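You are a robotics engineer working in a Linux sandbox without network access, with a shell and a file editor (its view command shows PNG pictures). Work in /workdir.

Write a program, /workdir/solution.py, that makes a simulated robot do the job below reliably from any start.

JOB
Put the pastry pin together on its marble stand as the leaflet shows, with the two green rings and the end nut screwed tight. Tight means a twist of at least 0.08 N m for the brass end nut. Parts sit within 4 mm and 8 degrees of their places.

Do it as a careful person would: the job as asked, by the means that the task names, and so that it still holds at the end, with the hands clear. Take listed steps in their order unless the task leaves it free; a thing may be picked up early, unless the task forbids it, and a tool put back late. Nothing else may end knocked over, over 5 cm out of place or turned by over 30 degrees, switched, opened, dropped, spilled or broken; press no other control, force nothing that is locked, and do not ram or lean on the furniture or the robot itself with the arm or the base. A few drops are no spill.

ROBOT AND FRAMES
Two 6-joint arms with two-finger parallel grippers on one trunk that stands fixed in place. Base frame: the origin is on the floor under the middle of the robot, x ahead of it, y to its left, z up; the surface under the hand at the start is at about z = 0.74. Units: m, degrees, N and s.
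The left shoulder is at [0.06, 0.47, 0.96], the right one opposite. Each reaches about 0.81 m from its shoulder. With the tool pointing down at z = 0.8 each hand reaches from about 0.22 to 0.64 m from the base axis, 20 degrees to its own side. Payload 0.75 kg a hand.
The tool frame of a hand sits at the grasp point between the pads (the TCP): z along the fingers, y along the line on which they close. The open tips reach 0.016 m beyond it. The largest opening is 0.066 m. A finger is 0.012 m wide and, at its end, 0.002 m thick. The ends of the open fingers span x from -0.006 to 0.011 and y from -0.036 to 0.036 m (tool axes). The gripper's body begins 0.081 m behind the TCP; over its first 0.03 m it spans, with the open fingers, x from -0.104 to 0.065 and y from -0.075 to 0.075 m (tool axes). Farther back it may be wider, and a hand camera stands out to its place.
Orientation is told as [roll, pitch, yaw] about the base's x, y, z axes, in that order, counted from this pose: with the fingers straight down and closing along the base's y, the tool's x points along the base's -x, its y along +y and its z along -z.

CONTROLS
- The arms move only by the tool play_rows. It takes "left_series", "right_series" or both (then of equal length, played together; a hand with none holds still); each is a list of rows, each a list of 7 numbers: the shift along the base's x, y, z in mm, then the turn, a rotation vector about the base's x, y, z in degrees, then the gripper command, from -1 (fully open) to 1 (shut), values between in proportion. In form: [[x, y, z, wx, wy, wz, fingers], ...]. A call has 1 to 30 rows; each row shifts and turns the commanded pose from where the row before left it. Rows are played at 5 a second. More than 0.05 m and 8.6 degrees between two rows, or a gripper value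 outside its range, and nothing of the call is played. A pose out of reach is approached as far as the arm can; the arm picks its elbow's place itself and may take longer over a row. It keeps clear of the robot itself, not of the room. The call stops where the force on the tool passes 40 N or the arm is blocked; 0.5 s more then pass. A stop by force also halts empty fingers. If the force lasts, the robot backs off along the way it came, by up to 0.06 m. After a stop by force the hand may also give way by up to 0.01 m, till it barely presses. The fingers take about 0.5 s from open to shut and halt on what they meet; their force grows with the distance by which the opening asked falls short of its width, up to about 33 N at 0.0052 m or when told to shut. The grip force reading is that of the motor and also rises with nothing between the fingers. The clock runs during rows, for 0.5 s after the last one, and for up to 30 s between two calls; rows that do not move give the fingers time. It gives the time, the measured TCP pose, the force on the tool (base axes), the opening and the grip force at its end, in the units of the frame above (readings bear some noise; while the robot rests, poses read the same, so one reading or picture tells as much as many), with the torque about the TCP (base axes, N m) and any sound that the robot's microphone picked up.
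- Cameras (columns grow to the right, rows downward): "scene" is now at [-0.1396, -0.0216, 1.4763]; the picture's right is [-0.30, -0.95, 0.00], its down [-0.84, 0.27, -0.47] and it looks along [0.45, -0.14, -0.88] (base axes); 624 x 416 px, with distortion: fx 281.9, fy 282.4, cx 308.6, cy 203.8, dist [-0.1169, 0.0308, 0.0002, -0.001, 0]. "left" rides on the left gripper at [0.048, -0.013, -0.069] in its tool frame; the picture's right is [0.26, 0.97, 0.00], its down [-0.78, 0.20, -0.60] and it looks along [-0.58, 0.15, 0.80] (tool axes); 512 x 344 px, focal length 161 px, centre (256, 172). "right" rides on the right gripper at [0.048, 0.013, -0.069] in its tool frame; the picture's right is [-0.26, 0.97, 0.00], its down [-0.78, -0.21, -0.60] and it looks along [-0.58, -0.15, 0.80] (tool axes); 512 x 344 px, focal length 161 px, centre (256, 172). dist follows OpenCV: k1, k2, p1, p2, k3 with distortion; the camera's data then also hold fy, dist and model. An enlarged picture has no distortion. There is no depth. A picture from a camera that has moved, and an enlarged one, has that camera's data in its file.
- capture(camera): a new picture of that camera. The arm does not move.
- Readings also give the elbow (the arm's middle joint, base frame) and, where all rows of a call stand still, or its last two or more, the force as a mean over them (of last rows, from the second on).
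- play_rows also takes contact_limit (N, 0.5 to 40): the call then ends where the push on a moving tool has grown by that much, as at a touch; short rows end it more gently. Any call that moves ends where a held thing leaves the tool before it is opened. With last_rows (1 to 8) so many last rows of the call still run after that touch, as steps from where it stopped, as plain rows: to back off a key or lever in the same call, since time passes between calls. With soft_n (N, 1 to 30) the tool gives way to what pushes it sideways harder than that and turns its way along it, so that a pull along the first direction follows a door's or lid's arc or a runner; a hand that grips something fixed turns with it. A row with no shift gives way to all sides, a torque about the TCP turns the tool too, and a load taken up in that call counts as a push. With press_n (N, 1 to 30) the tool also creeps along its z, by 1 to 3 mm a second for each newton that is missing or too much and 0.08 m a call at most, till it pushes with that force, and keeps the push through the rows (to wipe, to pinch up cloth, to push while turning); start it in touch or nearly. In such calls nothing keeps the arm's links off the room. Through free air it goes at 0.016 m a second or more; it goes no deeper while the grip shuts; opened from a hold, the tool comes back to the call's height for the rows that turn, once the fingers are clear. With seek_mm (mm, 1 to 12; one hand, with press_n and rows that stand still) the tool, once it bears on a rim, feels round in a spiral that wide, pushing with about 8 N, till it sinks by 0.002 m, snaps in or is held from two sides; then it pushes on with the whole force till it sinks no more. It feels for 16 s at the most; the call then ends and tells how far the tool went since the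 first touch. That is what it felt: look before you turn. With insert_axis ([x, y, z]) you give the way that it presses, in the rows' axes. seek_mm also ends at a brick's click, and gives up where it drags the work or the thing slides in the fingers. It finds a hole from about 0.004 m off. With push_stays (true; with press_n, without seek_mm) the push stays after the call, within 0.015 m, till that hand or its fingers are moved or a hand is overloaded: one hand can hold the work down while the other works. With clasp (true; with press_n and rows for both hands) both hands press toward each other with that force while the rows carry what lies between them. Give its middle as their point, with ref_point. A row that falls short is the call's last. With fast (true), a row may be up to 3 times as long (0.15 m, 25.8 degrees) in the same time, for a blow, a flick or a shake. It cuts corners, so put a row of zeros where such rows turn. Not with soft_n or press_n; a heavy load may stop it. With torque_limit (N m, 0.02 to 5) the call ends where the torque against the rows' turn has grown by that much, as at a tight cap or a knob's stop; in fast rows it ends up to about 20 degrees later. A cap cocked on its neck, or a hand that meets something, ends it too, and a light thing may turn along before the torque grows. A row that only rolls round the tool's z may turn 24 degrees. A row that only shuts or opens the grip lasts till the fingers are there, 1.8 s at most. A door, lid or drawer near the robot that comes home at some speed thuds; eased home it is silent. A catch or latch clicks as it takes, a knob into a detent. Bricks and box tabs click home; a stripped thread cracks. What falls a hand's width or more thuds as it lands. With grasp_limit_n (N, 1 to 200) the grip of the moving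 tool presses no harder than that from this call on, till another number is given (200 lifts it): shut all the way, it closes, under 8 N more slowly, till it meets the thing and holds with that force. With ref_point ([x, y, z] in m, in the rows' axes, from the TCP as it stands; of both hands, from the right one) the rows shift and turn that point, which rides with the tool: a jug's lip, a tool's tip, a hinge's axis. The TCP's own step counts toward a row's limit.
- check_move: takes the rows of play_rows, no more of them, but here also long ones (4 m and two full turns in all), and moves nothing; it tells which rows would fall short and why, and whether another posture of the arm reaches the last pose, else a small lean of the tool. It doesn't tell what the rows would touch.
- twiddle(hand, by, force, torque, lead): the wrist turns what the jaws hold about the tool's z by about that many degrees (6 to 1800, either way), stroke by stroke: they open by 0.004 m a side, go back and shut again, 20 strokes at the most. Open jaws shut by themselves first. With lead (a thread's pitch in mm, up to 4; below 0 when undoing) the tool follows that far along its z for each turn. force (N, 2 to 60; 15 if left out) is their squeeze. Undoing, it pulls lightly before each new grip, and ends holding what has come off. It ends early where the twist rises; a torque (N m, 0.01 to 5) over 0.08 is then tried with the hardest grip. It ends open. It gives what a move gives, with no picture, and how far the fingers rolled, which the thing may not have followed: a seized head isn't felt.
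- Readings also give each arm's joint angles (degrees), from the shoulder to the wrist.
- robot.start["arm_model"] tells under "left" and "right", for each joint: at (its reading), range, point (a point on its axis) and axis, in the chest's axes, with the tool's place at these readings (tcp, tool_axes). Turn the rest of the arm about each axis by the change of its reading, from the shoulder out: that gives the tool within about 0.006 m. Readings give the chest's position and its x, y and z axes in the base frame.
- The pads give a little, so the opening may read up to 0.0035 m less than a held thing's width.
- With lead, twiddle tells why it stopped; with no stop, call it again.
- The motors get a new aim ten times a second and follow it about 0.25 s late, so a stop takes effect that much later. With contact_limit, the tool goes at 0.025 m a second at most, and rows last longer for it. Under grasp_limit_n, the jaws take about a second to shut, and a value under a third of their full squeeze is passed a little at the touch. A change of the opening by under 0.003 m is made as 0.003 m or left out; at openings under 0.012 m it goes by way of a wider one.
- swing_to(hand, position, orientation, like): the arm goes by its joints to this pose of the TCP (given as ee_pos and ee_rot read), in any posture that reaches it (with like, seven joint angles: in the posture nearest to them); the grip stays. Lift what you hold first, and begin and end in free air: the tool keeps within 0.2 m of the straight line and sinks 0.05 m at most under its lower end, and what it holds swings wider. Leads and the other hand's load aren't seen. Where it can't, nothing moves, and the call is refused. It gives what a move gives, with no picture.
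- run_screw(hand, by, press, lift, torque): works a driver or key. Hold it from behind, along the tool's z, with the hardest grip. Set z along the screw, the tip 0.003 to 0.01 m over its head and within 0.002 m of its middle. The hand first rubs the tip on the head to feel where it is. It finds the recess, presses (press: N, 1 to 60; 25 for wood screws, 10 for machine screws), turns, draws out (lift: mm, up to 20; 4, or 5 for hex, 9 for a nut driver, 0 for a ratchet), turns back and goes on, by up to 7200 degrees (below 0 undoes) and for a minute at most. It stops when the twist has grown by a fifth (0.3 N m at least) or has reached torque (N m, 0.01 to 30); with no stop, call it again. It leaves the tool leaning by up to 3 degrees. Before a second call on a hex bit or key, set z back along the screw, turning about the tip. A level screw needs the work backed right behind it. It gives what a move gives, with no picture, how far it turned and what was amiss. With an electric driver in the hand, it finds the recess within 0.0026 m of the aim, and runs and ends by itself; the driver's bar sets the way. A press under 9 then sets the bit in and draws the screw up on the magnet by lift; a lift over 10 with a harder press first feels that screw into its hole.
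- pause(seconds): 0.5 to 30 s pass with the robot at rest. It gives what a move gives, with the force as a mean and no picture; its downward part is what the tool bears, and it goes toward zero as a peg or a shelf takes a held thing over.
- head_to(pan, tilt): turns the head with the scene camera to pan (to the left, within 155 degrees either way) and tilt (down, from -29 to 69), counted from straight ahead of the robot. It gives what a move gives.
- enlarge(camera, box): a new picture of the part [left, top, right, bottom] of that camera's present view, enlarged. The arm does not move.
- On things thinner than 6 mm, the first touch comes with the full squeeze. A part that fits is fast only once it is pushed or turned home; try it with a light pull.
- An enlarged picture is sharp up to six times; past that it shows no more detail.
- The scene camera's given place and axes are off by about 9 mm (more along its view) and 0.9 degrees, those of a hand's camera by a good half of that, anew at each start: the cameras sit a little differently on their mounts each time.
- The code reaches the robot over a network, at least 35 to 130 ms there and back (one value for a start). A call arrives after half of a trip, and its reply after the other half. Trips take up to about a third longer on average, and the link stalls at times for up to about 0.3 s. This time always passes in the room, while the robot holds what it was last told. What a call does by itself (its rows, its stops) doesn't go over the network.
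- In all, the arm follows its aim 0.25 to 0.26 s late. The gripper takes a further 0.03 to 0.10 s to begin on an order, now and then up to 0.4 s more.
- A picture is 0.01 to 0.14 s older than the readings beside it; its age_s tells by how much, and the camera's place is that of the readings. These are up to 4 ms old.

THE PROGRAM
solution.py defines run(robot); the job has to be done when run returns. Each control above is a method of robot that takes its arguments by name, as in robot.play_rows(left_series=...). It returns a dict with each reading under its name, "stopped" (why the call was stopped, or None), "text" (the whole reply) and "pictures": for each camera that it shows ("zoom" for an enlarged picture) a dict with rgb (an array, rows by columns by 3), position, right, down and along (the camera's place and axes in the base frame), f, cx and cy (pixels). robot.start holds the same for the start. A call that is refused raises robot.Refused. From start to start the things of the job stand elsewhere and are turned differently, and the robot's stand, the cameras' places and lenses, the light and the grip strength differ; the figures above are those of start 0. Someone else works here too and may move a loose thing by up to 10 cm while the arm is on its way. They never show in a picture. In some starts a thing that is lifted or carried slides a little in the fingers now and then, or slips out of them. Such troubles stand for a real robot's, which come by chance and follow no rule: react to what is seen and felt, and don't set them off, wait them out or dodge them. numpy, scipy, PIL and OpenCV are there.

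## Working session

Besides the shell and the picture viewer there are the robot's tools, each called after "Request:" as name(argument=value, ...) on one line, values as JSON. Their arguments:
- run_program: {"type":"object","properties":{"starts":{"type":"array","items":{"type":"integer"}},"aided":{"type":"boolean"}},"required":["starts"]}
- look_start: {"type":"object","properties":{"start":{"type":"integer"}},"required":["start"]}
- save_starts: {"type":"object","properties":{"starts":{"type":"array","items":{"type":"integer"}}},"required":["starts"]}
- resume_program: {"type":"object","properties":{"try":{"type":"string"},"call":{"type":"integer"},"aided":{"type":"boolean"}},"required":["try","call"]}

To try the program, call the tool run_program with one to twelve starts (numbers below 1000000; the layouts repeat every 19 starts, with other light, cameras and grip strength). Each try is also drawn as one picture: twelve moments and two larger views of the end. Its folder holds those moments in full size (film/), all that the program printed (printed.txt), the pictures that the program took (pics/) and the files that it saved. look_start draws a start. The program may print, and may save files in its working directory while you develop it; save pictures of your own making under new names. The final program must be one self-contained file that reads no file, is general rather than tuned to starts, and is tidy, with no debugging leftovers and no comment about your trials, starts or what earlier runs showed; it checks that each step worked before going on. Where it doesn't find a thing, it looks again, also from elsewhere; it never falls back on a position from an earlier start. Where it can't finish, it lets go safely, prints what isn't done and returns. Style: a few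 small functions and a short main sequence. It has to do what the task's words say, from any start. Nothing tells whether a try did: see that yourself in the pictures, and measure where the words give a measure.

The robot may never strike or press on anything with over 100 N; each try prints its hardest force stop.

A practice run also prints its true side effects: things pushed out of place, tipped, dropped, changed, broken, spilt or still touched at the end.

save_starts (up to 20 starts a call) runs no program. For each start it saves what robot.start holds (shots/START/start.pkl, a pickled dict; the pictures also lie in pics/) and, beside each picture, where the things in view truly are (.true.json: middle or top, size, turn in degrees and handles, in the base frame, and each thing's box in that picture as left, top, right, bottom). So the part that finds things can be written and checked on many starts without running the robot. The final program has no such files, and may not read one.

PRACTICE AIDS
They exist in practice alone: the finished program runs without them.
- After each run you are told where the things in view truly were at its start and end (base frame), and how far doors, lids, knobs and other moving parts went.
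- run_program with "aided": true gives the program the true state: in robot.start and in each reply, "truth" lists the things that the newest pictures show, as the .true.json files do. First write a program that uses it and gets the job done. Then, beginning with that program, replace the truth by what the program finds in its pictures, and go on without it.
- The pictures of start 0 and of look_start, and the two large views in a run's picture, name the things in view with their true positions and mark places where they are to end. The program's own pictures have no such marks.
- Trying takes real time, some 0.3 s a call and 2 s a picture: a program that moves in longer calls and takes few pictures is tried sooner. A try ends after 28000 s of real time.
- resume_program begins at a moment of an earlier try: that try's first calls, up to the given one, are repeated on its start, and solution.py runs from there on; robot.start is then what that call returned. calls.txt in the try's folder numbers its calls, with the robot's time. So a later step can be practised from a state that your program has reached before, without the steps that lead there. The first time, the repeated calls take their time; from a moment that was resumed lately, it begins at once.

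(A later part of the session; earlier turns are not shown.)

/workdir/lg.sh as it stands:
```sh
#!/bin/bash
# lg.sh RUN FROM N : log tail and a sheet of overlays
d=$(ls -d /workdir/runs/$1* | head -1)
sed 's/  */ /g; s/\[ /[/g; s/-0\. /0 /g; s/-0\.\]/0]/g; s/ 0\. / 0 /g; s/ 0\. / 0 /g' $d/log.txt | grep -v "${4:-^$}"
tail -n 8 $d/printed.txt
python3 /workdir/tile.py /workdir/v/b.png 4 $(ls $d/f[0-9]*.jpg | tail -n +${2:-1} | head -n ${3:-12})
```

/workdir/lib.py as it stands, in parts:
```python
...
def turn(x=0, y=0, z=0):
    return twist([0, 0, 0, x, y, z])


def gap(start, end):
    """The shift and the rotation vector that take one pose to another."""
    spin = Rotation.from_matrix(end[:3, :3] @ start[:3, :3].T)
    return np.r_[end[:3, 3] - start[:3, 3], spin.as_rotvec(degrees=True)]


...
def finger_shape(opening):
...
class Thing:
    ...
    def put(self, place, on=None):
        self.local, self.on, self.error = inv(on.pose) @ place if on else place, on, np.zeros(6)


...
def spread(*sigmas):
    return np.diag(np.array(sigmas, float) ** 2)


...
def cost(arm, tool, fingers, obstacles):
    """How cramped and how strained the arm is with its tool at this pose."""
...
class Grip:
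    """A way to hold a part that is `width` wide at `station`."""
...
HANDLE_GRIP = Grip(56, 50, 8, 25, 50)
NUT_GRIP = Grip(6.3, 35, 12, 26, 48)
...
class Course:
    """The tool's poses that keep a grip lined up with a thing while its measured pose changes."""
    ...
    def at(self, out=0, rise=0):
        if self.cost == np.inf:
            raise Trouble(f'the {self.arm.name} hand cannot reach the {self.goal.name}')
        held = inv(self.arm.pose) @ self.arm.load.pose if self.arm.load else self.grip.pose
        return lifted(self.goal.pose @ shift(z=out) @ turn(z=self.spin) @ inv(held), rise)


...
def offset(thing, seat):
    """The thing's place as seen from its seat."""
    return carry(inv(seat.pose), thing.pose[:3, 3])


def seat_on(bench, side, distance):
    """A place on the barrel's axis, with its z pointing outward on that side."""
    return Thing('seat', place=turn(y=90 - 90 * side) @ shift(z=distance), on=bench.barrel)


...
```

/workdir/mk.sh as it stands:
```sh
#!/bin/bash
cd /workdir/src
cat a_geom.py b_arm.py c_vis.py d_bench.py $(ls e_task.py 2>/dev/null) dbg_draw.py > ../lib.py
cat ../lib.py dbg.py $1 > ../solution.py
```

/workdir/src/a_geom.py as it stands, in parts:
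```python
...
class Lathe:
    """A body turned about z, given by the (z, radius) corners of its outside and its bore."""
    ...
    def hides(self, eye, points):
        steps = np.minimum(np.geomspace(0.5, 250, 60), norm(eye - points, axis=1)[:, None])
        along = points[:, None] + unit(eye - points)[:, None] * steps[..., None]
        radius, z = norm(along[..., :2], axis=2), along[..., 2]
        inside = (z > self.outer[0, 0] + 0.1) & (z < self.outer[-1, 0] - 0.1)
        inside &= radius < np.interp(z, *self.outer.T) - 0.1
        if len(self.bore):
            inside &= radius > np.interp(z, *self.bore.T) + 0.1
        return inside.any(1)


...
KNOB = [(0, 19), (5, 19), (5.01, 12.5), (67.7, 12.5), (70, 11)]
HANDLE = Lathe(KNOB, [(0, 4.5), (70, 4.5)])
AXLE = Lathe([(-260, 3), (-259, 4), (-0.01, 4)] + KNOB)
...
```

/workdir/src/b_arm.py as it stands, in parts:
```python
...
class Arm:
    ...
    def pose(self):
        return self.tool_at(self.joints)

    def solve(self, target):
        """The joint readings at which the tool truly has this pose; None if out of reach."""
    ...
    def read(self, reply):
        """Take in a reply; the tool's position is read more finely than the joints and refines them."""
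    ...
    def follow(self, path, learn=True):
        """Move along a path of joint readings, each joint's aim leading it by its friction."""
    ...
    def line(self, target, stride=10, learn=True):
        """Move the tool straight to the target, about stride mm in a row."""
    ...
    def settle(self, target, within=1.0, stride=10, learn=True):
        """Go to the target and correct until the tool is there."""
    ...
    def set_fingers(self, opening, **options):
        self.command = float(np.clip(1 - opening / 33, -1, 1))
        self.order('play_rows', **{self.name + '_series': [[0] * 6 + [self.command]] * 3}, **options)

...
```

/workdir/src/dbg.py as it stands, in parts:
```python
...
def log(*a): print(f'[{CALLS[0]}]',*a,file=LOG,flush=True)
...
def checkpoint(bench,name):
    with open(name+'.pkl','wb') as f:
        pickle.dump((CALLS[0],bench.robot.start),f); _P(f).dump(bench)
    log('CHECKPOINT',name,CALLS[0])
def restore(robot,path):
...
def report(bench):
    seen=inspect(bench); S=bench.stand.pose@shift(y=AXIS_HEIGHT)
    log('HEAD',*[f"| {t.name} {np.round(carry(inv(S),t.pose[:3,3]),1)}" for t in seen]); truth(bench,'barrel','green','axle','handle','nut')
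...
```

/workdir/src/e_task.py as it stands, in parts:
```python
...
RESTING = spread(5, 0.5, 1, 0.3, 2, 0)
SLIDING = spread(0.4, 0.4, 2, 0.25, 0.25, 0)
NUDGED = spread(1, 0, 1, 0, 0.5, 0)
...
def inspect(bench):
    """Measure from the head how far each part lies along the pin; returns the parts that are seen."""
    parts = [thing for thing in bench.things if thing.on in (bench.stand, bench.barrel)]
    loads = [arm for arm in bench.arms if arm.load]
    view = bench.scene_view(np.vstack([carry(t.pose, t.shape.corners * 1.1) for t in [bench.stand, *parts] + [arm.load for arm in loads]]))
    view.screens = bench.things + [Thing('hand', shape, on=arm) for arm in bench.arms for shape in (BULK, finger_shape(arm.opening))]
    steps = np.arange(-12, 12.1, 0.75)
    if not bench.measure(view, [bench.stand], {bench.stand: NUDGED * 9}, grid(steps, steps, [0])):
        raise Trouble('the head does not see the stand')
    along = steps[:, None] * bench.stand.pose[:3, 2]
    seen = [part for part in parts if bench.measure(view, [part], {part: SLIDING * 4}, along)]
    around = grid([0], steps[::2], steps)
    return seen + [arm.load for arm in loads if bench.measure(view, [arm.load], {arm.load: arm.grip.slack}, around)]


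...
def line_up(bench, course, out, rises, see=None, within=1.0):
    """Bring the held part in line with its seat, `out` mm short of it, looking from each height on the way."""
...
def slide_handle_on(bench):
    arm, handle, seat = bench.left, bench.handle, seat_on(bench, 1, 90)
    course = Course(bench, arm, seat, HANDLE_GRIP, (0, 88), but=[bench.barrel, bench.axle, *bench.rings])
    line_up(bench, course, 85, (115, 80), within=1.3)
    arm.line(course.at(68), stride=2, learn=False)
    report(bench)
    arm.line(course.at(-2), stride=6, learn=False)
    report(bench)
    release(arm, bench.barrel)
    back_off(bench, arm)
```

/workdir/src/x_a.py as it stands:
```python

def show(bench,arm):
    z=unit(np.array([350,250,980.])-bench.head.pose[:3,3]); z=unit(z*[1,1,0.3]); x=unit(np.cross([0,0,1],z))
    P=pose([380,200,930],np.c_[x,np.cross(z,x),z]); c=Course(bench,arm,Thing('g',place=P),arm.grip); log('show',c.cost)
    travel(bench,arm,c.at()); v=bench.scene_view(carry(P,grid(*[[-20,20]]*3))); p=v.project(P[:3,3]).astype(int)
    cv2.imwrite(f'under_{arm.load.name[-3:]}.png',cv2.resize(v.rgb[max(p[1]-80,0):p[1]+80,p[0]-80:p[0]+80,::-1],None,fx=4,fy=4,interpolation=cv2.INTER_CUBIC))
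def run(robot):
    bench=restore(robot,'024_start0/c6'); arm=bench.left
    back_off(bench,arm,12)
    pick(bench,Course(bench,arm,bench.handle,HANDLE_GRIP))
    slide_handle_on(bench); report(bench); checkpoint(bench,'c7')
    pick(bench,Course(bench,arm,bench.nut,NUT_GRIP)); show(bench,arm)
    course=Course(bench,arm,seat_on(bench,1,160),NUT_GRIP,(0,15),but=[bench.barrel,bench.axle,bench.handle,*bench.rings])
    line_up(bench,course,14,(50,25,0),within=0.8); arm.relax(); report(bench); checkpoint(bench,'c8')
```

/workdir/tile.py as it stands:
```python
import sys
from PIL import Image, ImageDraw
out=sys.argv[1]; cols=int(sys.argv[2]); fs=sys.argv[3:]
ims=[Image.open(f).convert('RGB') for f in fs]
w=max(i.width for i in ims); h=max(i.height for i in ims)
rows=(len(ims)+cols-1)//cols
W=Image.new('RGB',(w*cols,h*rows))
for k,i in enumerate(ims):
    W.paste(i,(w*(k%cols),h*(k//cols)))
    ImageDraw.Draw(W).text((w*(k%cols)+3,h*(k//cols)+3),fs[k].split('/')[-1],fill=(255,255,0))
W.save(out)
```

View /workdir/start0/pics/000_scene.png

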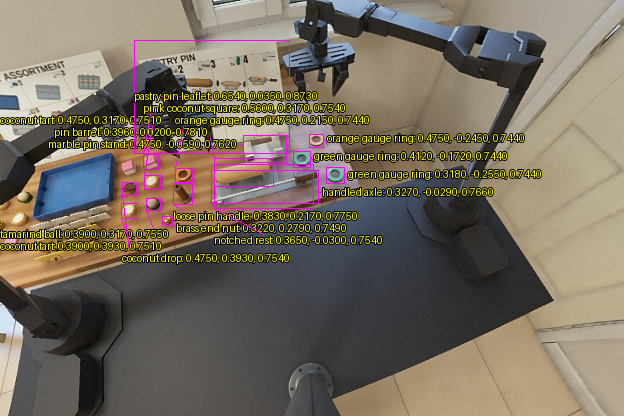

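```bash
cd /workdir && python3 - <<'E'
import re
p='src/a_geom.py'; s=open(p).read()
old=s[s.index("        steps = np.minimum(np.geomspace"):s.index("        radius, z = norm(along")]
new='''        """Which points lie behind the body; each ray is sampled where it crosses the bounding cylinder."""
        rays = eye - points + 1e-6
        square = (rays[:, :2] ** 2).sum(1)
        middle = -(points * rays)[:, :2].sum(1) / square
        half = np.sqrt((middle ** 2 + (self.outer[:, 1].max() ** 2 - (points[:, :2] ** 2).sum(1)) / square).clip(0))
        low, high = np.sort((self.outer[[0, -1], 0] - points[:, 2:]) / rays[:, 2:]).T
        first, last = np.maximum(middle - half, low).clip(0, 1), np.minimum(middle + half, high).clip(0, 1)
        steps = first[:, None] + (last - first)[:, None] * np.linspace(0.1, 1, 30) ** 2
        along = points[:, None] + rays[:, None] * steps[..., None]
'''
s=s.replace(old,new)
s=s.replace("HANDLE = Lathe(KNOB, [(0, 4.5), (70, 4.5)])","HANDLE = Lathe(KNOB, [(0, 7.3), (5, 4.5), (70, 4.5)])")
open(p,'w').write(s)
p='src/e_task.py'; s=open(p).read()
s=s.replace("line_up(bench, course, 85, (115, 80), within=1.3)","line_up(bench, course, 85, (115,), within=1.3)")
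s=s.replace("SLIDING = spread(0.4, 0.4, 2, 0.25, 0.25, 0)","SLIDING = spread(0.4, 0.4, 1, 0.25, 0.25, 0)")
s=s.replace("{part: SLIDING * 4}","{part: SLIDING * 9}")
open(p,'w').write(s)
E
./mk.sh x_a.py
```

```text
(no output)
```

Request:
resume_program(try="024_start0", call=207, aided=true)

```text
start 0: the program ran to its end; ended at 465 s after 49 calls; force stops 0; side effects: pin axle is still touched; pin nut is still touched; picture: runs/028_start0/film.png
truly, at the start (base frame, m): marble pin stand middle [0.475, -0.059, 0.762], turned -92.0 degrees; pin barrel middle [0.396, 0.02, 0.781], turned 179.0 degrees; green gauge ring middle [0.412, -0.172, 0.744], turned -97.0 degrees; green gauge ring middle [0.318, -0.255, 0.744], turned 119.0 degrees; handled axle middle [0.327, -0.029, 0.766], turned 85.0 degrees; loose pin handle middle [0.383, 0.217, 0.775], turned -93.0 degrees; brass end nut middle [0.322, 0.279, 0.749], turned 49.0 degrees; notched rest middle [0.365, -0.03, 0.754], turned -91.0 degrees; orange gauge ring middle [0.475, 0.215, 0.744], turned -90.0 degrees; tamarind ball middle [0.39, 0.317, 0.755], turned -97.0 degrees; orange gauge ring middle [0.475, -0.245, 0.744], turned -90.0 degrees; coconut tart middle [0.475, 0.317, 0.751], turned -90.0 degrees; pastry pin leaflet middle [0.654, 0.035, 0.873], turned -97.0 degrees; coconut tart middle [0.39, 0.393, 0.751], turned -97.0 degrees; pink coconut square middle [0.56, 0.317, 0.754], turned -83.0 degrees; coconut drop middle [0.475, 0.393, 0.754], turned -90.0 degrees
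truly, at the end (base frame, m): marble pin stand middle [0.475, -0.059, 0.762], turned -92.0 degrees; pin barrel middle [0.475, -0.051, 0.79], turned -2.0 degrees; green gauge ring middle [0.472, -0.137, 0.79], turned 178.0 degrees; green gauge ring middle [0.477, 0.033, 0.79], turned -2.0 degrees; handled axle middle [0.475, -0.046, 0.789], turned 178.0 degrees; loose pin handle middle [0.478, 0.074, 0.789], turned 179.0 degrees; brass end nut middle [0.481, 0.131, 0.79], turned -2.0 degrees; orange gauge ring middle [0.475, -0.245, 0.744], turned -90.0 degrees; orange gauge ring middle [0.475, 0.215, 0.744], turned -90.0 degrees; notched rest middle [0.366, -0.03, 0.754], turned -91.0 degrees; coconut tart middle [0.475, 0.317, 0.751], turned -90.0 degrees; pastry pin leaflet middle [0.654, 0.035, 0.873], turned -97.0 degrees; pink coconut square middle [0.56, 0.317, 0.754], turned -83.0 degrees; tamarind ball middle [0.39, 0.317, 0.755], turned -97.0 degrees; coconut drop middle [0.475, 0.393, 0.754], turned -90.0 degrees; pink coconut square middle [0.56, 0.393, 0.754], turned -83.0 degrees
```

```bash
cd /workdir && ./lg.sh 028 1 12 | cut -c1-330; ls runs/028_start0; python3 -c "
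import cv2
a=cv2.imread('runs/028_start0/under_nut.png'); print(a.shape)"
```

```text
[211] fingers left 50 -> 50.0 0.0
[213] f001 left 0.84 left[0.6 0.3 0 0.3 -0.1 -0.1] handle[-1.3 -1.4 0 -0.3 0.2 0 ]
[214] settle left [0.1 -0.3 -0.8]0.2
[215] f002 left 0.83 left[0.1 0.1 0 0.1 -0.1 0 ] handle[-0.4 0.2 0 -0.1 0.1 0 ]
[216] settle left [-0.2 0.4 0.1]0.1
[217] fingers left 0 -> 23.3 33.3
[220] f003 left 0.85 handle[0.7 0 -0.3 0 0 0 ]
[220] f003 left 0.64 left[0.5 -0.1 0.6 -0.2 0 0.1] stand[-0.5 0.1 0 0 0 0.1] barrel[0.2 -0.1 -0.2 0 0.1 0 ] axle[0.1 0.2 -1. -0.3 0.1 0 ] n ring[0. 0 0 0 0 0] n ring[0.2 -0.1 0.1 0 0 0 ]
[223] settle left [-2.3 -0.2 0 ]0.2 [-0.6 0.4 -1.1]0.2 [0 0.8 -0.1]0.3
[225] f004 scene 0.83 stand[0.3 -0.1 0 0 0 -0.2]
[225] f004 scene 0.89 barrel[0 0.1 -0.2 -0.1 0.1 0 ]
[225] f004 scene 0.76 axle[-0.3 0.2 1.2 -0.1 -0.1 0 ]
[225] f004 scene 0.87 n ring[-0.2 0.1 0.4 0.1 0 0 ]
[225] f004 scene 0.87 n ring[-0.3 0.3 0.3 0.3 0.1 0 ]
[225] f004 scene 0.84 handle[-0.6 0.1 0.3 0 0.1 -0.1]
[225] HEAD | barrel [0.1 0.1 8.4] | axle [-0.8 -0.3 -82.1] | green ring [-0.3 -0.8 -77.3] | green ring [-0.8 0.1 93.4] | loose handle [1.4 0.4 166.2]
[226] TRUE [0.475, -0.059, 0.762] 88.0 | pin barrel [0.3 0.1 8. ] y-2.0 t90 | green gauge ring [0.3 0.1 -77.1] y178.0 t90 | green gauge ring [1.2 0.1 93. ] y-2.0 t90 | handled axle [0.5 -0.9 13. ] y179.0 t90 | loose pin handle [3. 0.1 201. ] y179.0 t89
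[228] f005 scene 0.85 stand[0.1 0 0 0 0 0.1]
[228] f005 scene 0.9 barrel[0 0.1 -0.1 -0.1 0 0 ]
[228] f005 scene 0.89 axle[0.1 -0.1 0.2 0.2 0.2 0 ]
[228] f005 scene 0.82 n ring[0. -0.1 -0.1 0 0 0 ]
[228] f005 scene 0.82 n ring[-0.1 0 -0.1 0.1 0 0 ]
[228] f005 scene 0.82 handle[-0.4 0 0.2 0 0.1 0 ]
[228] HEAD | barrel [0.1 0.2 8.3] | axle [-0.6 -0.4 -82. ] | green ring [-0.3 -0.8 -77.5] | green ring [-1. 0.4 93.2] | loose handle [0.6 -0.3 98. ]
[229] TRUE [0.475, -0.059, 0.762] 88.0 | pin barrel [0.3 0.1 8. ] y-2.0 t90 | green gauge ring [0.3 0.1 -78.1] y178.0 t90 | green gauge ring [1.2 0.1 92. ] y-2.0 t90 | handled axle [0.5 -0.9 13. ] y179.0 t90 | loose pin handle [1.6 -0.9 133. ] y179.0 t89
[231] fingers left 50 -> 50.4 0.0
[233] f006 scene 0.86 stand[0. 0 0 0 0 -0.1]
[233] f006 scene 0.9 barrel[0.1 0 0.2 0 0.1 0 ]
[233] f006 scene 0.81 axle[0.2 0.1 0 0 0.4 0 ]
[233] f006 scene 0.83 handle[0.3 -0.2 -0.1 0 0.2 0 ]
[233] f006 scene 0.83 n ring[0 -0.1 -0.2 0 0 0 ]
[233] f006 scene 0.85 n ring[0.1 -0.1 -0.1 0 -0.1 0 ]
[233] HEAD | barrel [0.2 0.2 8.5] | axle [-0.4 -0.3 -81.8] | loose handle [1. -0.9 98.2] | green ring [-0.3 -0.9 -77.5] | green ring [-0.6 0.3 93.2]
[234] TRUE [0.475, -0.059, 0.762] 88.0 | pin barrel [0.3 0.1 8. ] y-2.0 t90 | green gauge ring [0.3 0.1 -78.1] y178.0 t90 | green gauge ring [1.2 0.1 92. ] y-2.0 t90 | handled axle [0.5 -0.9 13. ] y179.0 t90 | loose pin handle [1.6 -0.9 133. ] y179.0 t90
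[234] CHECKPOINT c7 234
[235] fingers left 48 -> 47.3 0.1
[237] f007 left 0.78 left[0. 0 0 0 0 0] nd nut[-0.9 -1.6 0 0 0 0 ]
[238] settle left [-0.3 1.1 1. ]0.3
[239] f008 left 0.73 left[0.1 0.1 -0.7 0 0 0 ] nd nut[-0.3 -0.4 0.1 0 0 0 ]
[241] settle left [0.3 0.3 -1.4]0.4 [0.6 -0.3 -0.1]0.3
[242] fingers left 0 -> 25.6 33.4
[243] show 1.6786436777295637
[248] f009 left 0.79 nd nut[0 0.1 0.3 0 -0.1 0 ]
[248] f009 left 0.77 left[-0.1 -0.2 0.1 0.1 -0.1 0 ] stand[0. 0.4 0 0 0 -0.2] barrel[-0.2 -0.1 0.5 0.2 -0.1 0 ] axle[-0.1 0 0.3 0.1 -0.2 0 ] handle[-0.3 0 0.1 0.1 0 0 ] n ring[0 0 0 0 0 0] n ring[0.3 0 0.2 0 0 0 ]
[249] settle left [-1.8 0.3 0.7]0.2
[250] f010 left 0.76 nd nut[0.4 0 -2.3 0 -0.6 0 ]
[250] f010 left 0.79 left[0.1 0 0.2 0 0 0 ] stand[-0.3 0.1 0 0 0 0 ] barrel[0. -0.2 0.1 0.1 0 0 ] axle[0 0 0 0 0 0.] handle[-0.1 -0.1 -0.2 0 0 0 ] n ring[0 0 0 0 0 0] n ring[0.1 -0.1 0.2 0 0 0 ]
[251] settle left [0 0.6 -0.3]0.2
[252] f011 left 0.81 nd nut[0.1 0 0.7 -0.1 1. 0 ]
[252] f011 left 0.89 left[0 0 -0.1 0 0 0 ] stand[-0.1 -0.1 0 0 0 -0.1] barrel[0 0 0 0 0 0] axle[0. 0 0 0 0 0] handle[-0.1 0.1 0 0 0 0 ] n ring[0. 0 0 0 0 0] n ring[0.1 -0.1 0 0 0 0 ]
[253] settle left [-0.3 0.4 0.1]0.2
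[255] f012 scene 0.85 stand[0.5 -0.4 0 0 0 0.3]
[255] f012 scene 0.89 barrel[-0.1 0.1 -0.6 -0.1 0 0 ]
[255] f012 scene 0.8 axle[-0.1 -0.1 3.1 0.1 0 0 ]
[255] f012 scene 0.76 handle[0.1 -0.1 0.3 0 0 0 ]
[255] f012 scene 0.84 n ring[-0.1 0 -0.1 -0.1 0 0 ]
[255] f012 scene 0.86 n ring[-0.3 0.3 -0.5 0.2 0 0 ]
[255] f012 scene 0.71 nd nut[-1.1 0.1 0.8 0 -1. 0 ]
[255] HEAD | barrel [0 0 8.5] | axle [-0.7 -0.4 -78.4] | loose handle [0.3 -1.4 98.5] | green ring [-0.5 -0.9 -77.5] | green ring [-0.9 0 93.1] | end nut [-1. 0.4 181.6]
[256] TRUE [0.475, -0.059, 0.762] 88.0 | pin barrel [0.3 0.1 8. ] y-2.0 t90 | green gauge ring [0.3 0.1 -78.1] y178.0 t90 | green gauge ring [1.2 0.1 92. ] y-2.0 t90 | handled axle [0.5 -0.9 13. ] y178.0 t90 | loose pin handle [1.6 -0.9 133. ] y179.0 t90 | brass end nut [0.6 0.1 190.1] y-2.0 t90
[256] CHECKPOINT c8 256
c7.pkl
c8.pkl
calls.txt
f001.jpg
f002.jpg
f003.jpg
f004.jpg
f005.jpg
f006.jpg
f007.jpg
f008.jpg
f009.jpg
f010.jpg
f011.jpg
f012.jpg
film
film.png
log.txt
pics
printed.txt
raw.txt
solution.py
under_nut.png
(640, 640, 3)
```

View /workdir/v/b.png

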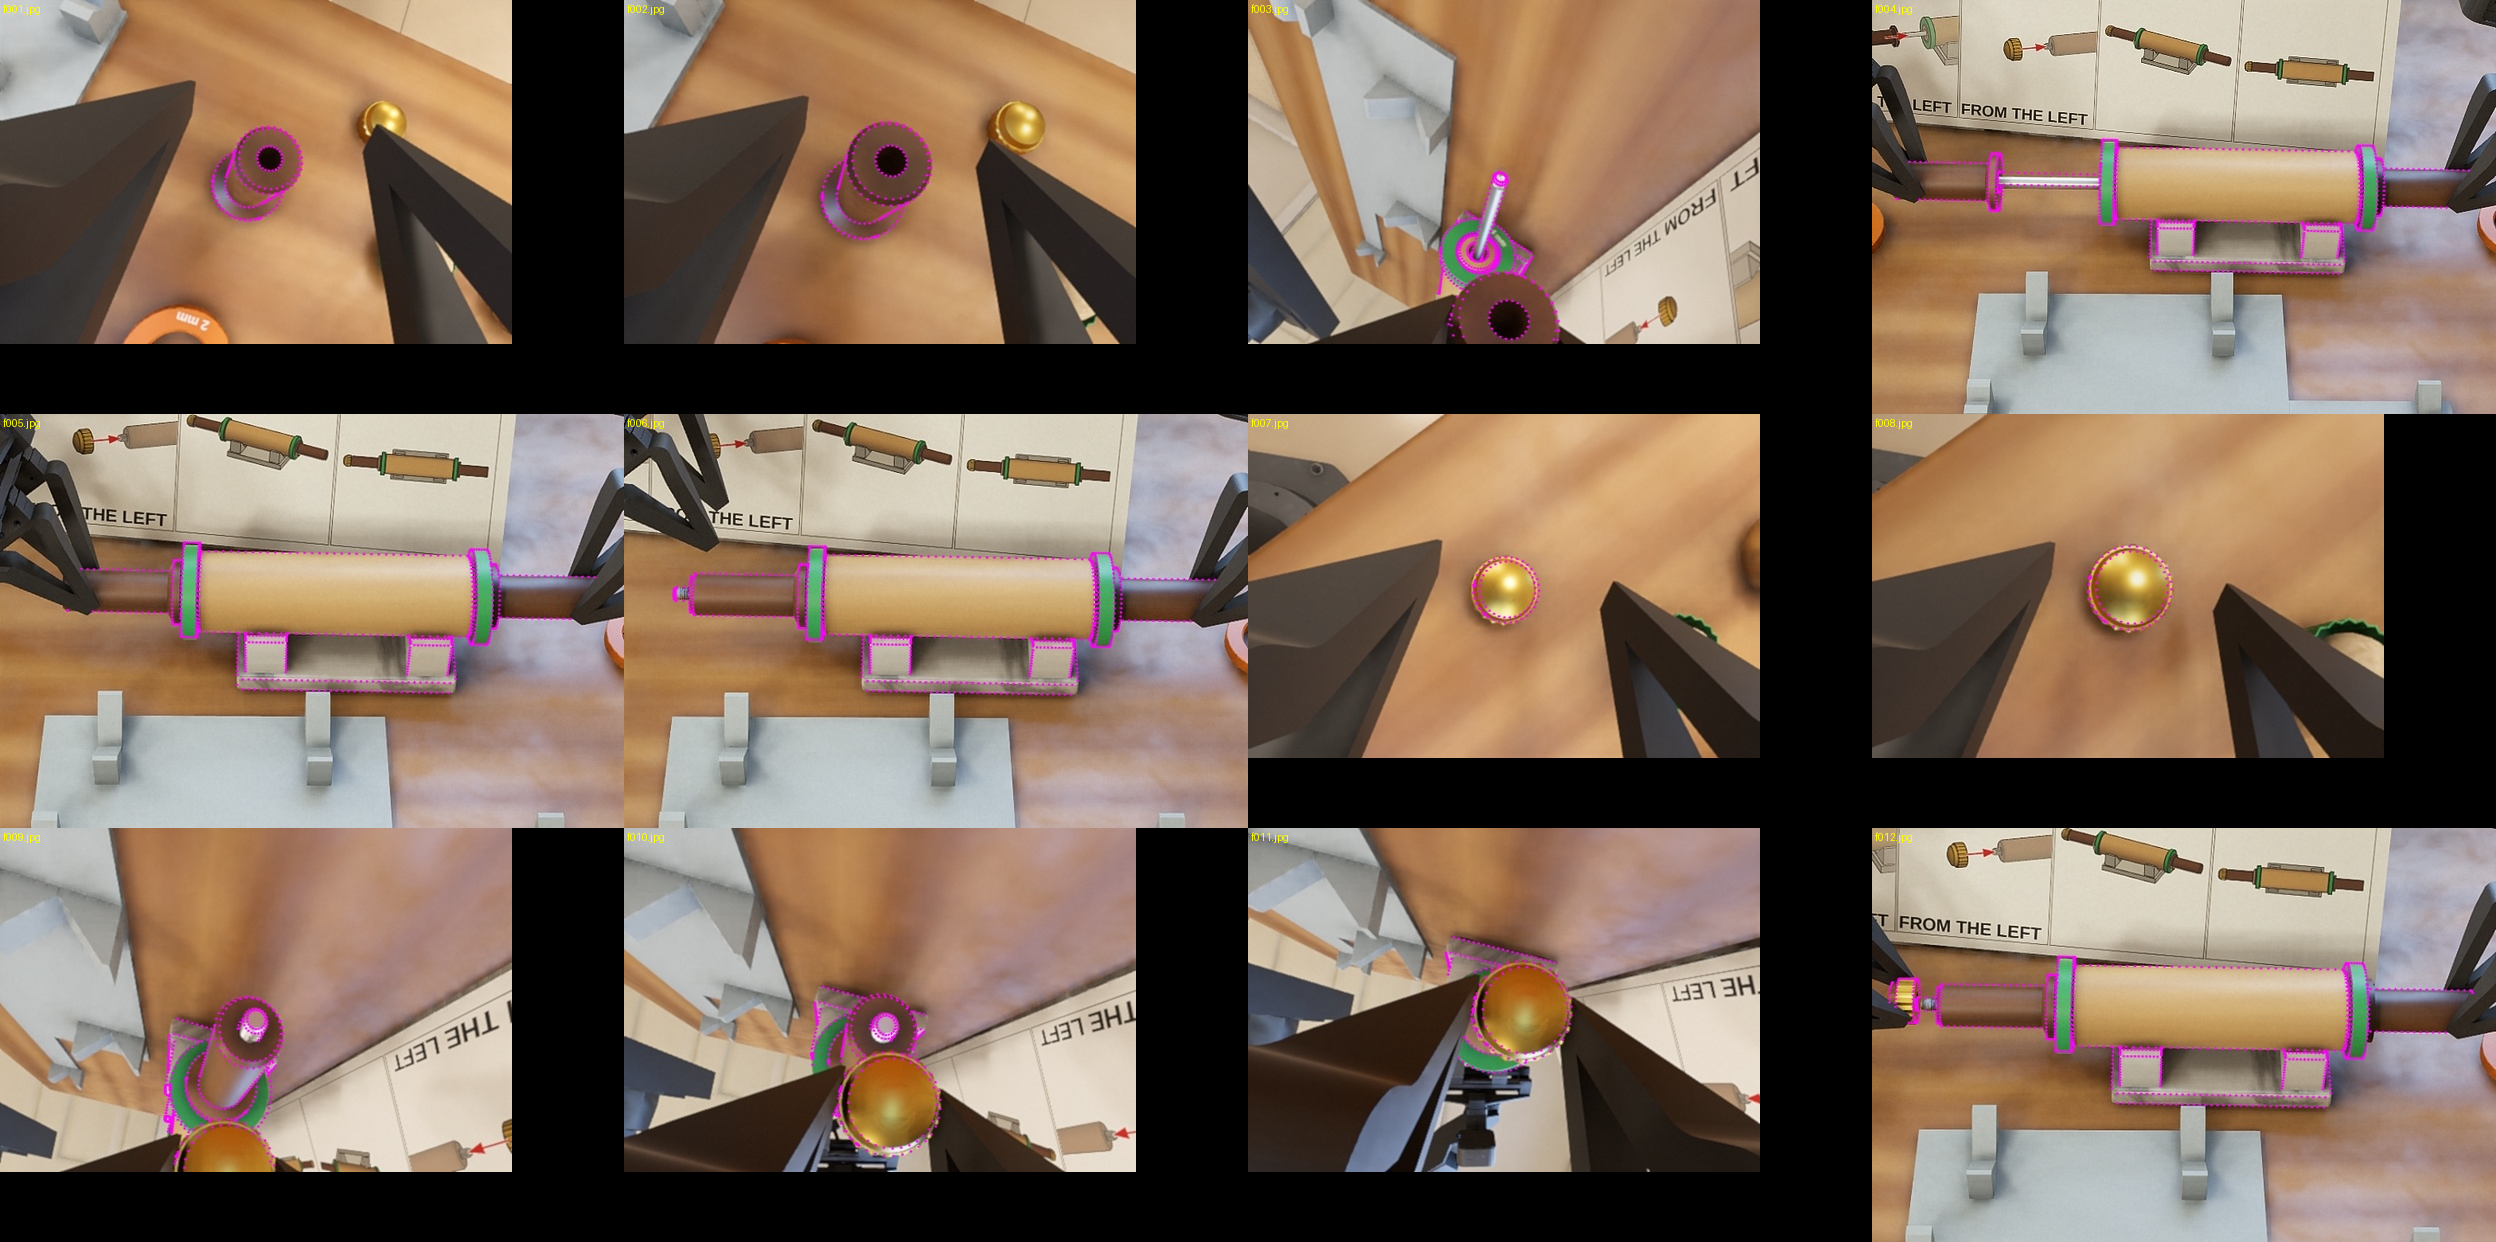

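View /workdir/runs/028_start0/under_nut.png

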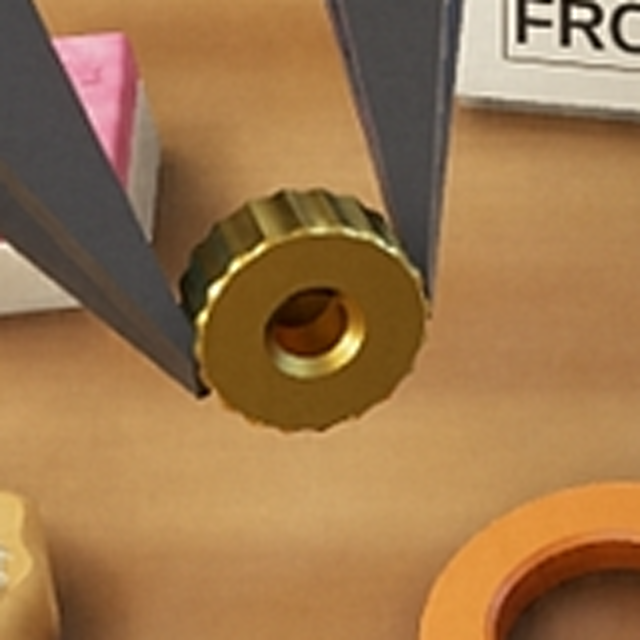

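```bash
cd /workdir && cat > src/x_a.py <<'E'

def run(robot):
    bench=restore(robot,'028_start0/c8'); L,R=bench.left,bench.right
    seat=seat_on(bench,-1,90); bench.axle.put(seat.pose,bench.barrel)
    nc=Course(bench,L,seat_on(bench,1,160),NUT_GRIP,(0,15),but=[bench.barrel,bench.axle,bench.handle,*bench.rings])
    obstacles=bench.obstacles(bench.barrel,bench.axle,bench.handle,bench.nut,*bench.rings); fingers=finger_shape(36)
    def tool(spin,g=HANDLE_GRIP): return seat.pose@turn(z=spin)@inv(g.pose)
    spins=np.arange(0,360,5)
    for tilt in (35,50,65,80,95):
        c=np.array([cost(R,tool(s,Grip(50,tilt,8,25,50)),fingers,obstacles) for s in spins])
        log(tilt,*[f'{s}:{k:.0f}' for s,k in zip(spins,c) if k<200])
    c=np.array([cost(R,tool(s),fingers,obstacles) for s in spins]); ok=spins[c<c.min()+12]; log(ok)
    now=min(spins,key=lambda s:norm(gap(R.pose,tool(s)))); log('now',now)
    L.line(nc.at(9),stride=2,learn=False); log(offset(bench.nut,nc.goal)); report(bench)
    L.line(nc.at(6),stride=2,learn=False); log(offset(bench.nut,nc.goal),L.reply['left_ft_force'],R.reply['right_ft_force']); report(bench)
    def arc(a,b,learn):
        R.follow([R.solve(tool(s)) for s in np.linspace(a,b,int(abs(b-a)/5)+2)[1:]],learn)
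        log('arc',b,gap(R.pose,tool(b)).round(1),'nut',offset(bench.nut,nc.goal).round(1),L.reply['left_ft_force'],L.reply['left_torque'],R.reply['right_ft_force'],R.reply['right_torque'])
    for k in range(8):
        R.set_fingers(36); arc(now,ok[-1],True); R.set_fingers(0); arc(ok[-1],ok[0],False); now=ok[0]
        if k%2: report(bench)
    checkpoint(bench,'c9')
E
./mk.sh x_a.py
```

```text
(no output)
```

Request:
resume_program(try="028_start0", call=256, aided=true)

```text
start 0: the program crashed; ended at 473 s after 8 calls; force stops 0; side effects: pin nut is still touched; picture: runs/029_start0/film.png
truly, at the start (base frame, m): marble pin stand middle [0.475, -0.059, 0.762], turned -92.0 degrees; pin barrel middle [0.396, 0.02, 0.781], turned 179.0 degrees; green gauge ring middle [0.412, -0.172, 0.744], turned -97.0 degrees; green gauge ring middle [0.318, -0.255, 0.744], turned 119.0 degrees; handled axle middle [0.327, -0.029, 0.766], turned 85.0 degrees; loose pin handle middle [0.383, 0.217, 0.775], turned -93.0 degrees; brass end nut middle [0.322, 0.279, 0.749], turned 49.0 degrees; notched rest middle [0.365, -0.03, 0.754], turned -91.0 degrees; orange gauge ring middle [0.475, 0.215, 0.744], turned -90.0 degrees; tamarind ball middle [0.39, 0.317, 0.755], turned -97.0 degrees; orange gauge ring middle [0.475, -0.245, 0.744], turned -90.0 degrees; coconut tart middle [0.475, 0.317, 0.751], turned -90.0 degrees; pastry pin leaflet middle [0.654, 0.035, 0.873], turned -97.0 degrees; coconut tart middle [0.39, 0.393, 0.751], turned -97.0 degrees; pink coconut square middle [0.56, 0.317, 0.754], turned -83.0 degrees; coconut drop middle [0.475, 0.393, 0.754], turned -90.0 degrees
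truly, at the end (base frame, m): marble pin stand middle [0.475, -0.059, 0.762], turned -92.0 degrees; pin barrel middle [0.475, -0.051, 0.79], turned -2.0 degrees; green gauge ring middle [0.472, -0.136, 0.79], turned 178.0 degrees; green gauge ring middle [0.477, 0.034, 0.79], turned -2.0 degrees; handled axle middle [0.475, -0.047, 0.79], turned 179.0 degrees; loose pin handle middle [0.479, 0.074, 0.789], turned 178.0 degrees; brass end nut middle [0.48, 0.125, 0.79], turned -2.0 degrees; orange gauge ring middle [0.475, -0.245, 0.744], turned -90.0 degrees; orange gauge ring middle [0.475, 0.215, 0.744], turned -90.0 degrees; notched rest middle [0.366, -0.03, 0.754], turned -91.0 degrees; pastry pin leaflet middle [0.654, 0.035, 0.873], turned -97.0 degrees; coconut tart middle [0.475, 0.317, 0.751], turned -90.0 degrees; pink coconut square middle [0.56, 0.317, 0.754], turned -83.0 degrees; tamarind ball middle [0.39, 0.317, 0.755], turned -97.0 degrees; coconut drop middle [0.475, 0.393, 0.754], turned -90.0 degrees; pink coconut square middle [0.56, 0.393, 0.754], turned -83.0 degrees
Traceback (most recent call last):
  File "solution.py", line 1155, in run
    R.set_fingers(36); arc(now,ok[-1],True); R.set_fingers(0); arc(ok[-1],ok[0],False); now=ok[0]
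                       ~~~^^^^^^^^^^^^^^^^^
  File "solution.py", line 1152, in arc
    R.follow([R.solve(tool(s)) for s in np.linspace(a,b,int(abs(b-a)/5)+2)[1:]],learn)
    ~~~~~~~~^^^^^^^^^^^^^^^^^^^^^^^^^^^^^^^^^^^^^^^^^^^^^^^^^^^^^^^^^^^^^^^^^^^^^^^^^^
  File "solution.py", line 290, in follow
    for step in np.diff([self.joints, *path], axis=0):
                ~~~~~~~^^^^^^^^^^^^^^^^^^^^^^^^^^^^^^
ValueError: setting an array element with a sequence. The requested array has an inhomogeneous shape after 1 dimensions. The detected shape was (13,) + inhomogeneous part.
```

```bash
cd /workdir && ./lg.sh 029 1 4 'scene' | cut -c1-400 | head -20
```

```text
[257] 35 220:23 225:17 230:16 235:6 240:5 245:4 250:3 255:3 260:2 265:2 270:2 275:2 280:3 285:10 290:24 305:18 310:18 315:16 320:21
[257] 50 215:30 220:14 225:3 230:2 235:1 240:1 245:1 250:1 255:1 260:1 265:1 270:1 275:2 280:2 285:2 290:5 295:24 305:11 310:2 315:7 320:15 325:31 330:45
[257] 65 225:8 230:1 235:1 240:1 245:1 250:1 255:1 260:1 265:1 270:1 275:1 280:1 285:2 290:5 295:11 305:34 320:33 325:28 330:25 335:29
[257] 80 235:9 240:11 245:6 250:1 255:1 260:1 265:1 270:1 275:1 280:1 285:1 290:1 295:2 300:5 305:5 310:3 315:2 320:2 325:2 330:2 335:6
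[257] 95 245:8 250:2 255:1 260:1 265:1 270:1 275:1 280:1 285:1 290:1 295:1 300:1 305:1 310:1 315:1 320:1 325:1 330:3 335:6 340:23
[257] [220 225 230 235 240 245 250 255 260 265 270 275 280 285 290 305 310 315]
[257] now 260
[258] [0.12 -0.6 9.52]
[259] HEAD | barrel [0.1 0.1 8.2] | axle [-0.1 -0.1 -82. ] | loose handle [0.2 -0.9 98.3] | green ring [-0.5 -1. -77.4] | green ring [-0.8 0.4 93. ] | end nut [-0.1 0 178.1]
[260] TRUE [0.475, -0.059, 0.762] 88.0 | pin barrel [0.3 0.1 8. ] y-2.0 t90 | green gauge ring [0.3 0.1 -78.1] y178.0 t90 | green gauge ring [1.2 0.1 92. ] y-2.0 t90 | handled axle [0.5 -0.9 13. ] y178.0 t90 | loose pin handle [0.6 -0.9 133.1] y178.0 t90 | brass end nut [1.5 0.1 186.1] y-2.0 t89
[261] [-1.09 -0.66 8.91] [2.5, 1.2, -7.0] [0.5, -0.2, -0.8]
[262] HEAD | barrel [0.2 0.1 8.5] | axle [0.1 0.3 -81.8] | loose handle [0.2 -0.8 98.5] | green ring [-0.5 -1. -77.1] | green ring [-0.6 0.4 93.3] | end nut [-0.5 -0.2 176.9]
[263] TRUE [0.475, -0.059, 0.762] 88.0 | pin barrel [0.3 0.1 8. ] y-2.0 t90 | green gauge ring [0.3 0.1 -77.1] y178.0 t90 | green gauge ring [1.2 0.1 93. ] y-2.0 t90 | handled axle [0.5 -0.9 13. ] y178.0 t90 | loose pin handle [0.6 -0.9 133.1] y178.0 t90 | brass end nut [1.5 0.1 185.1] y-2.0 t90
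[264] fingers right 36 -> 35.7 0.1
    R.follow([R.solve(tool(s)) for s in np.linspace(a,b,int(abs(b-a)/5)+2)[1:]],learn)
    ~~~~~~~~^^^^^^^^^^^^^^^^^^^^^^^^^^^^^^^^^^^^^^^^^^^^^^^^^^^^^^^^^^^^^^^^^^^^^^^^^^
  File "solution.py", line 290, in follow
    for step in np.diff([self.joints, *path], axis=0):
                ~~~~~~~^^^^^^^^^^^^^^^^^^^^^^^^^^^^^^
```

```bash
cd /workdir && cat > src/x_a.py <<'E'

def run(robot):
    bench=restore(robot,'028_start0/c8'); L,R=bench.left,bench.right
    seat=seat_on(bench,-1,90); bench.axle.put(seat.pose,bench.barrel)
    nc=Course(bench,L,seat_on(bench,1,160),NUT_GRIP,(0,15),but=[bench.barrel,bench.axle,bench.handle,*bench.rings])
    G=Grip(50,80,8,25,50)
    def tool(spin,g=G): return seat.pose@turn(z=spin)@inv(g.pose)
    L.line(nc.at(9),stride=2,learn=False); log(offset(bench.nut,nc.goal))
    L.line(nc.at(6),stride=2,learn=False); log(offset(bench.nut,nc.goal),L.reply['left_ft_force'],R.reply['right_ft_force'])
    def arc(a,b,learn):
        R.follow([R.solve(tool(s)) for s in np.linspace(a,b,int(abs(b-a)/5)+2)[1:]],learn)
        log('arc',b,gap(R.pose,tool(b)).round(1),'nut',offset(bench.nut,nc.goal).round(1),L.reply['left_ft_force'],L.reply['left_torque'],R.reply['right_ft_force'],R.reply['right_torque'])
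    R.set_fingers(40); R.settle(tool(260)); now=260
    for k in range(8):
        R.set_fingers(36); arc(now,330,True); R.set_fingers(0); arc(330,240,False); now=240
        if k%2: report(bench)
    checkpoint(bench,'c9')
E
./mk.sh x_a.py
```

```text
(no output)
```

Request:
resume_program(try="028_start0", call=256, aided=true)

```text
start 0: the program ran to its end; ended at 585 s after 46 calls; force stops 0; side effects: pin axle is still touched; pin nut is still touched; picture: runs/030_start0/film.png
truly, at the start (base frame, m): marble pin stand middle [0.475, -0.059, 0.762], turned -92.0 degrees; pin barrel middle [0.396, 0.02, 0.781], turned 179.0 degrees; green gauge ring middle [0.412, -0.172, 0.744], turned -97.0 degrees; green gauge ring middle [0.318, -0.255, 0.744], turned 119.0 degrees; handled axle middle [0.327, -0.029, 0.766], turned 85.0 degrees; loose pin handle middle [0.383, 0.217, 0.775], turned -93.0 degrees; brass end nut middle [0.322, 0.279, 0.749], turned 49.0 degrees; notched rest middle [0.365, -0.03, 0.754], turned -91.0 degrees; orange gauge ring middle [0.475, 0.215, 0.744], turned -90.0 degrees; tamarind ball middle [0.39, 0.317, 0.755], turned -97.0 degrees; orange gauge ring middle [0.475, -0.245, 0.744], turned -90.0 degrees; coconut tart middle [0.475, 0.317, 0.751], turned -90.0 degrees; pastry pin leaflet middle [0.654, 0.035, 0.873], turned -97.0 degrees; coconut tart middle [0.39, 0.393, 0.751], turned -97.0 degrees; pink coconut square middle [0.56, 0.317, 0.754], turned -83.0 degrees; coconut drop middle [0.475, 0.393, 0.754], turned -90.0 degrees
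truly, at the end (base frame, m): marble pin stand middle [0.475, -0.059, 0.762], turned -92.0 degrees; pin barrel middle [0.475, -0.054, 0.791], turned 132.0 degrees; green gauge ring middle [0.472, -0.14, 0.789], turned 178.0 degrees; green gauge ring middle [0.478, 0.032, 0.793], turned -3.0 degrees; handled axle middle [0.475, -0.051, 0.792], turned -178.0 degrees; loose pin handle middle [0.479, 0.073, 0.795], turned 2.0 degrees; brass end nut middle [0.481, 0.119, 0.797], turned -1.0 degrees; orange gauge ring middle [0.475, -0.245, 0.744], turned -90.0 degrees; orange gauge ring middle [0.475, 0.215, 0.744], turned -90.0 degrees; notched rest middle [0.366, -0.03, 0.754], turned -91.0 degrees; pastry pin leaflet middle [0.654, 0.035, 0.873], turned -97.0 degrees; coconut tart middle [0.475, 0.317, 0.751], turned -90.0 degrees; pink coconut square middle [0.56, 0.317, 0.754], turned -83.0 degrees; tamarind ball middle [0.39, 0.317, 0.755], turned -97.0 degrees; coconut drop middle [0.475, 0.393, 0.754], turned -90.0 degrees; pink coconut square middle [0.56, 0.393, 0.754], turned -83.0 degrees
```

```bash
cd /workdir && ./lg.sh 030 1 4 'scene\|fingers' | cut -c1-400 | head -40
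```

```text
[258] [0.32 -0.89 8.91]
[259] [-0.46 -0.56 8.57] [-3.0, 2.6, -5.5] [0.5, -0.1, -0.8]
[262] settle right [2. -1.7 0.3]0.4 [-0.3 0.7 0.3]0.5
[264] arc 330 [0.2 0.8 0.3 -0.1 -0.4 0.3] nut [-1.8 2. 6.5] [1.0, 1.1, -5.0] [0.02, 0.05, -0.12] [1.9, 0.9, 2.5] [-0.1, 0.16, -0.01]
[266] arc 240 [0.6 2.5 1. 0.2 -0.1 -0.3] nut [-0.9 3.3 4.3] [1.3, 0.0, -3.8] [-0.03, 0.08, -0.13] [-13.3, -5.6, 2.1] [0.04, -0.23, 0.29]
[268] arc 330 [0.6 0.4 0.7 0.1 -0.1 0.1] nut [-1.4 4.4 3.8] [1.9, 0.1, -2.4] [0.06, 0.02, -0.07] [1.3, 0.5, 3.1] [-0.03, 0.08, -0.03]
[270] arc 240 [0.8 1. 1.8 0.3 -0.1 -0.7] nut [-0.9 4.9 2.7] [1.7, -0.8, -4.0] [0.0, 0.08, -0.07] [-13.6, -6.4, 1.6] [0.03, -0.18, 0.29]
[271] HEAD | barrel [-0.4 0.4 6.3] | axle [0.9 -1. -87.3] | loose handle [-1.5 0.5 96.8] | green ring [-0.3 -1.1 -79.3] | green ring [-1.7 1. 91.1] | end nut [-1.1 4.8 171.3]
[272] TRUE [0.475, -0.059, 0.762] 88.0 | pin barrel [0.2 1.1 6. ] y85.0 t91 | green gauge ring [0.2 -0.9 -79.1] y178.0 t91 | green gauge ring [0.1 1.1 90. ] y-2.0 t91 | handled axle [0.3 1.1 8. ] y1.0 t89 | loose pin handle [0.6 2.1 131.1] y-3.0 t89 | brass end nut [0.3 4.1 180.1] y-2.0 t89
[274] arc 330 [0.3 0.2 -0.7 0.1 0.2 0 ] nut [-0.2 3.4 5.3] [1.5, 0.0, -3.0] [0.09, -0.01, -0.02] [1.8, 1.5, 3.8] [-0.09, 0.15, 0.04]
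[276] arc 240 [0.1 0.5 0.8 0 0.4 -0.3] nut [-0.1 3.9 4.8] [0.3, -0.5, -3.7] [0.04, 0.05, -0.12] [-13.6, -6.5, 2.0] [0.12, -0.17, 0.43]
[278] arc 330 [0.2 0.5 0.7 -0.1 -0.1 0 ] nut [-0.5 4.3 4.8] [1.3, -0.5, -3.1] [0.1, 0.01, -0.02] [1.6, 0.6, 2.7] [0.01, 0.05, 0.1]
[280] arc 240 [0.5 0 1.7 -0.1 -0.1 -0.4] nut [-0.4 4.4 4.8] [1.5, -0.9, -3.0] [0.03, 0.06, -0.08] [-14.0, -6.0, 1.8] [0.06, -0.21, 0.31]
[281] HEAD | barrel [-0.6 0.6 6.1] | axle [0.7 -1.2 -87.1] | loose handle [-2.1 1.2 98.2] | green ring [-0.4 -1.2 -79.5] | green ring [-1.9 1.4 92.9] | end nut [-2. 6.1 171. ]
[282] TRUE [0.475, -0.059, 0.762] 88.0 | pin barrel [0.2 1.1 6. ] y93.0 t91 | green gauge ring [0.2 -0.9 -80.1] y179.0 t91 | green gauge ring [0.2 2.1 92. ] y-3.0 t91 | handled axle [0.3 1.1 8. ] y-179.0 t88 | loose pin handle [-0.4 4.1 132.1] y175.0 t88 | brass end nut [0.3 6.1 179.1] y-2.0 t88
[284] arc 330 [-0.4 -0.2 -0.7 0 0 0.1] nut [0.1 3.7 5. ] [-0.1, 0.3, -2.7] [0.05, 0.03, 0.01] [2.1, 1.5, 4.1] [-0.08, 0.14, 0.05]
[286] arc 240 [-0.1 0 0.7 -0.1 0.4 -0.5] nut [0.2 4.1 4.4] [1.0, -0.5, -1.6] [0.08, 0.07, -0.14] [-12.0, -4.5, 2.9] [0.03, -0.23, 0.31]
[288] arc 330 [-0.1 0.2 0.4 0.1 -0.1 -0.2] nut [-0.2 4.4 4.5] [0.7, -0.7, -2.1] [0.07, 0.02, 0.01] [1.5, -0.4, 3.2] [0.0, 0.13, 0.1]
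[290] arc 240 [0.3 0 1.1 -0.2 0.2 -0.3] nut [0.1 4.3 4.4] [0.6, -0.6, -1.2] [-0.07, 0.06, -0.12] [-13.4, -5.8, 0.7] [0.16, -0.23, 0.3]
[291] HEAD | barrel [-0.8 0.9 5.8] | axle [0.8 -1.5 -87.1] | loose handle [-2.2 1.6 98. ] | green ring [-0.3 -1.5 -79.8] | green ring [-2.2 1.8 92.5] | end nut [-1.9 7.1 170.4]
[292] TRUE [0.475, -0.059, 0.762] 88.0 | pin barrel [0.2 1.1 5. ] y90.0 t91 | green gauge ring [0.2 -0.9 -80.1] y178.0 t91 | green gauge ring [0.2 3.1 92. ] y-3.0 t91 | handled axle [0.3 1.1 8. ] y1.0 t88 | loose pin handle [0.6 4.1 132.1] y-31.0 t88 | brass end nut [0.3 7.1 179.1] y-2.0 t88
[294] arc 330 [-0.2 0.4 -0.5 -0.1 -0.1 0 ] nut [0.5 3.5 4.9] [-0.4, -0.4, -2.1] [0.09, 0.0, -0.03] [2.6, 1.3, 2.6] [-0.04, 0.15, 0.05]
[296] arc 240 [-0.1 0.1 0.5 -0.3 0.1 -0.6] nut [0.6 3.5 4.8] [0.7, -0.3, -1.9] [0.06, -0.01, -0.19] [-12.4, -5.1, 1.6] [0.01, -0.23, 0.25]
[298] arc 330 [0.6 -0.7 0.8 0.1 0 0.2] nut [0.4 3.7 4.9] [0.2, -0.3, -1.5] [0.06, 0.01, -0.04] [2.3, 1.1, 3.7] [-0.12, 0.09, -0.05]
[300] arc 240 [-0.1 0.3 0.4 0 0.1 -0.4] nut [0.8 3.8 3.9] [0.9, -1.2, -1.7] [0.01, 0.1, -0.07] [-13.1, -5.7, 2.4] [0.17, -0.22, 0.26]
[301] HEAD | barrel [-0.8 1.1 5.2] | axle [0.9 -1.4 -87.1] | loose handle [-2.3 2. 97.3] | green ring [-0.3 -1.4 -80.7] | green ring [-2.2 2.1 91.7] | end nut [-1.9 7.6 169.6]
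[302] TRUE [0.475, -0.059, 0.762] 88.0 | pin barrel [0.2 1.1 5. ] y132.0 t91 | green gauge ring [0.2 -0.9 -81.1] y178.0 t91 | green gauge ring [0.2 3.1 91. ] y-3.0 t91 | handled axle [0.3 2.1 8. ] y-178.0 t88 | loose pin handle [0.6 5.1 132.1] y2.0 t88 | brass end nut [0.2 7.1 178.1] y-1.0 t88
[302] CHECKPOINT c9 302
```

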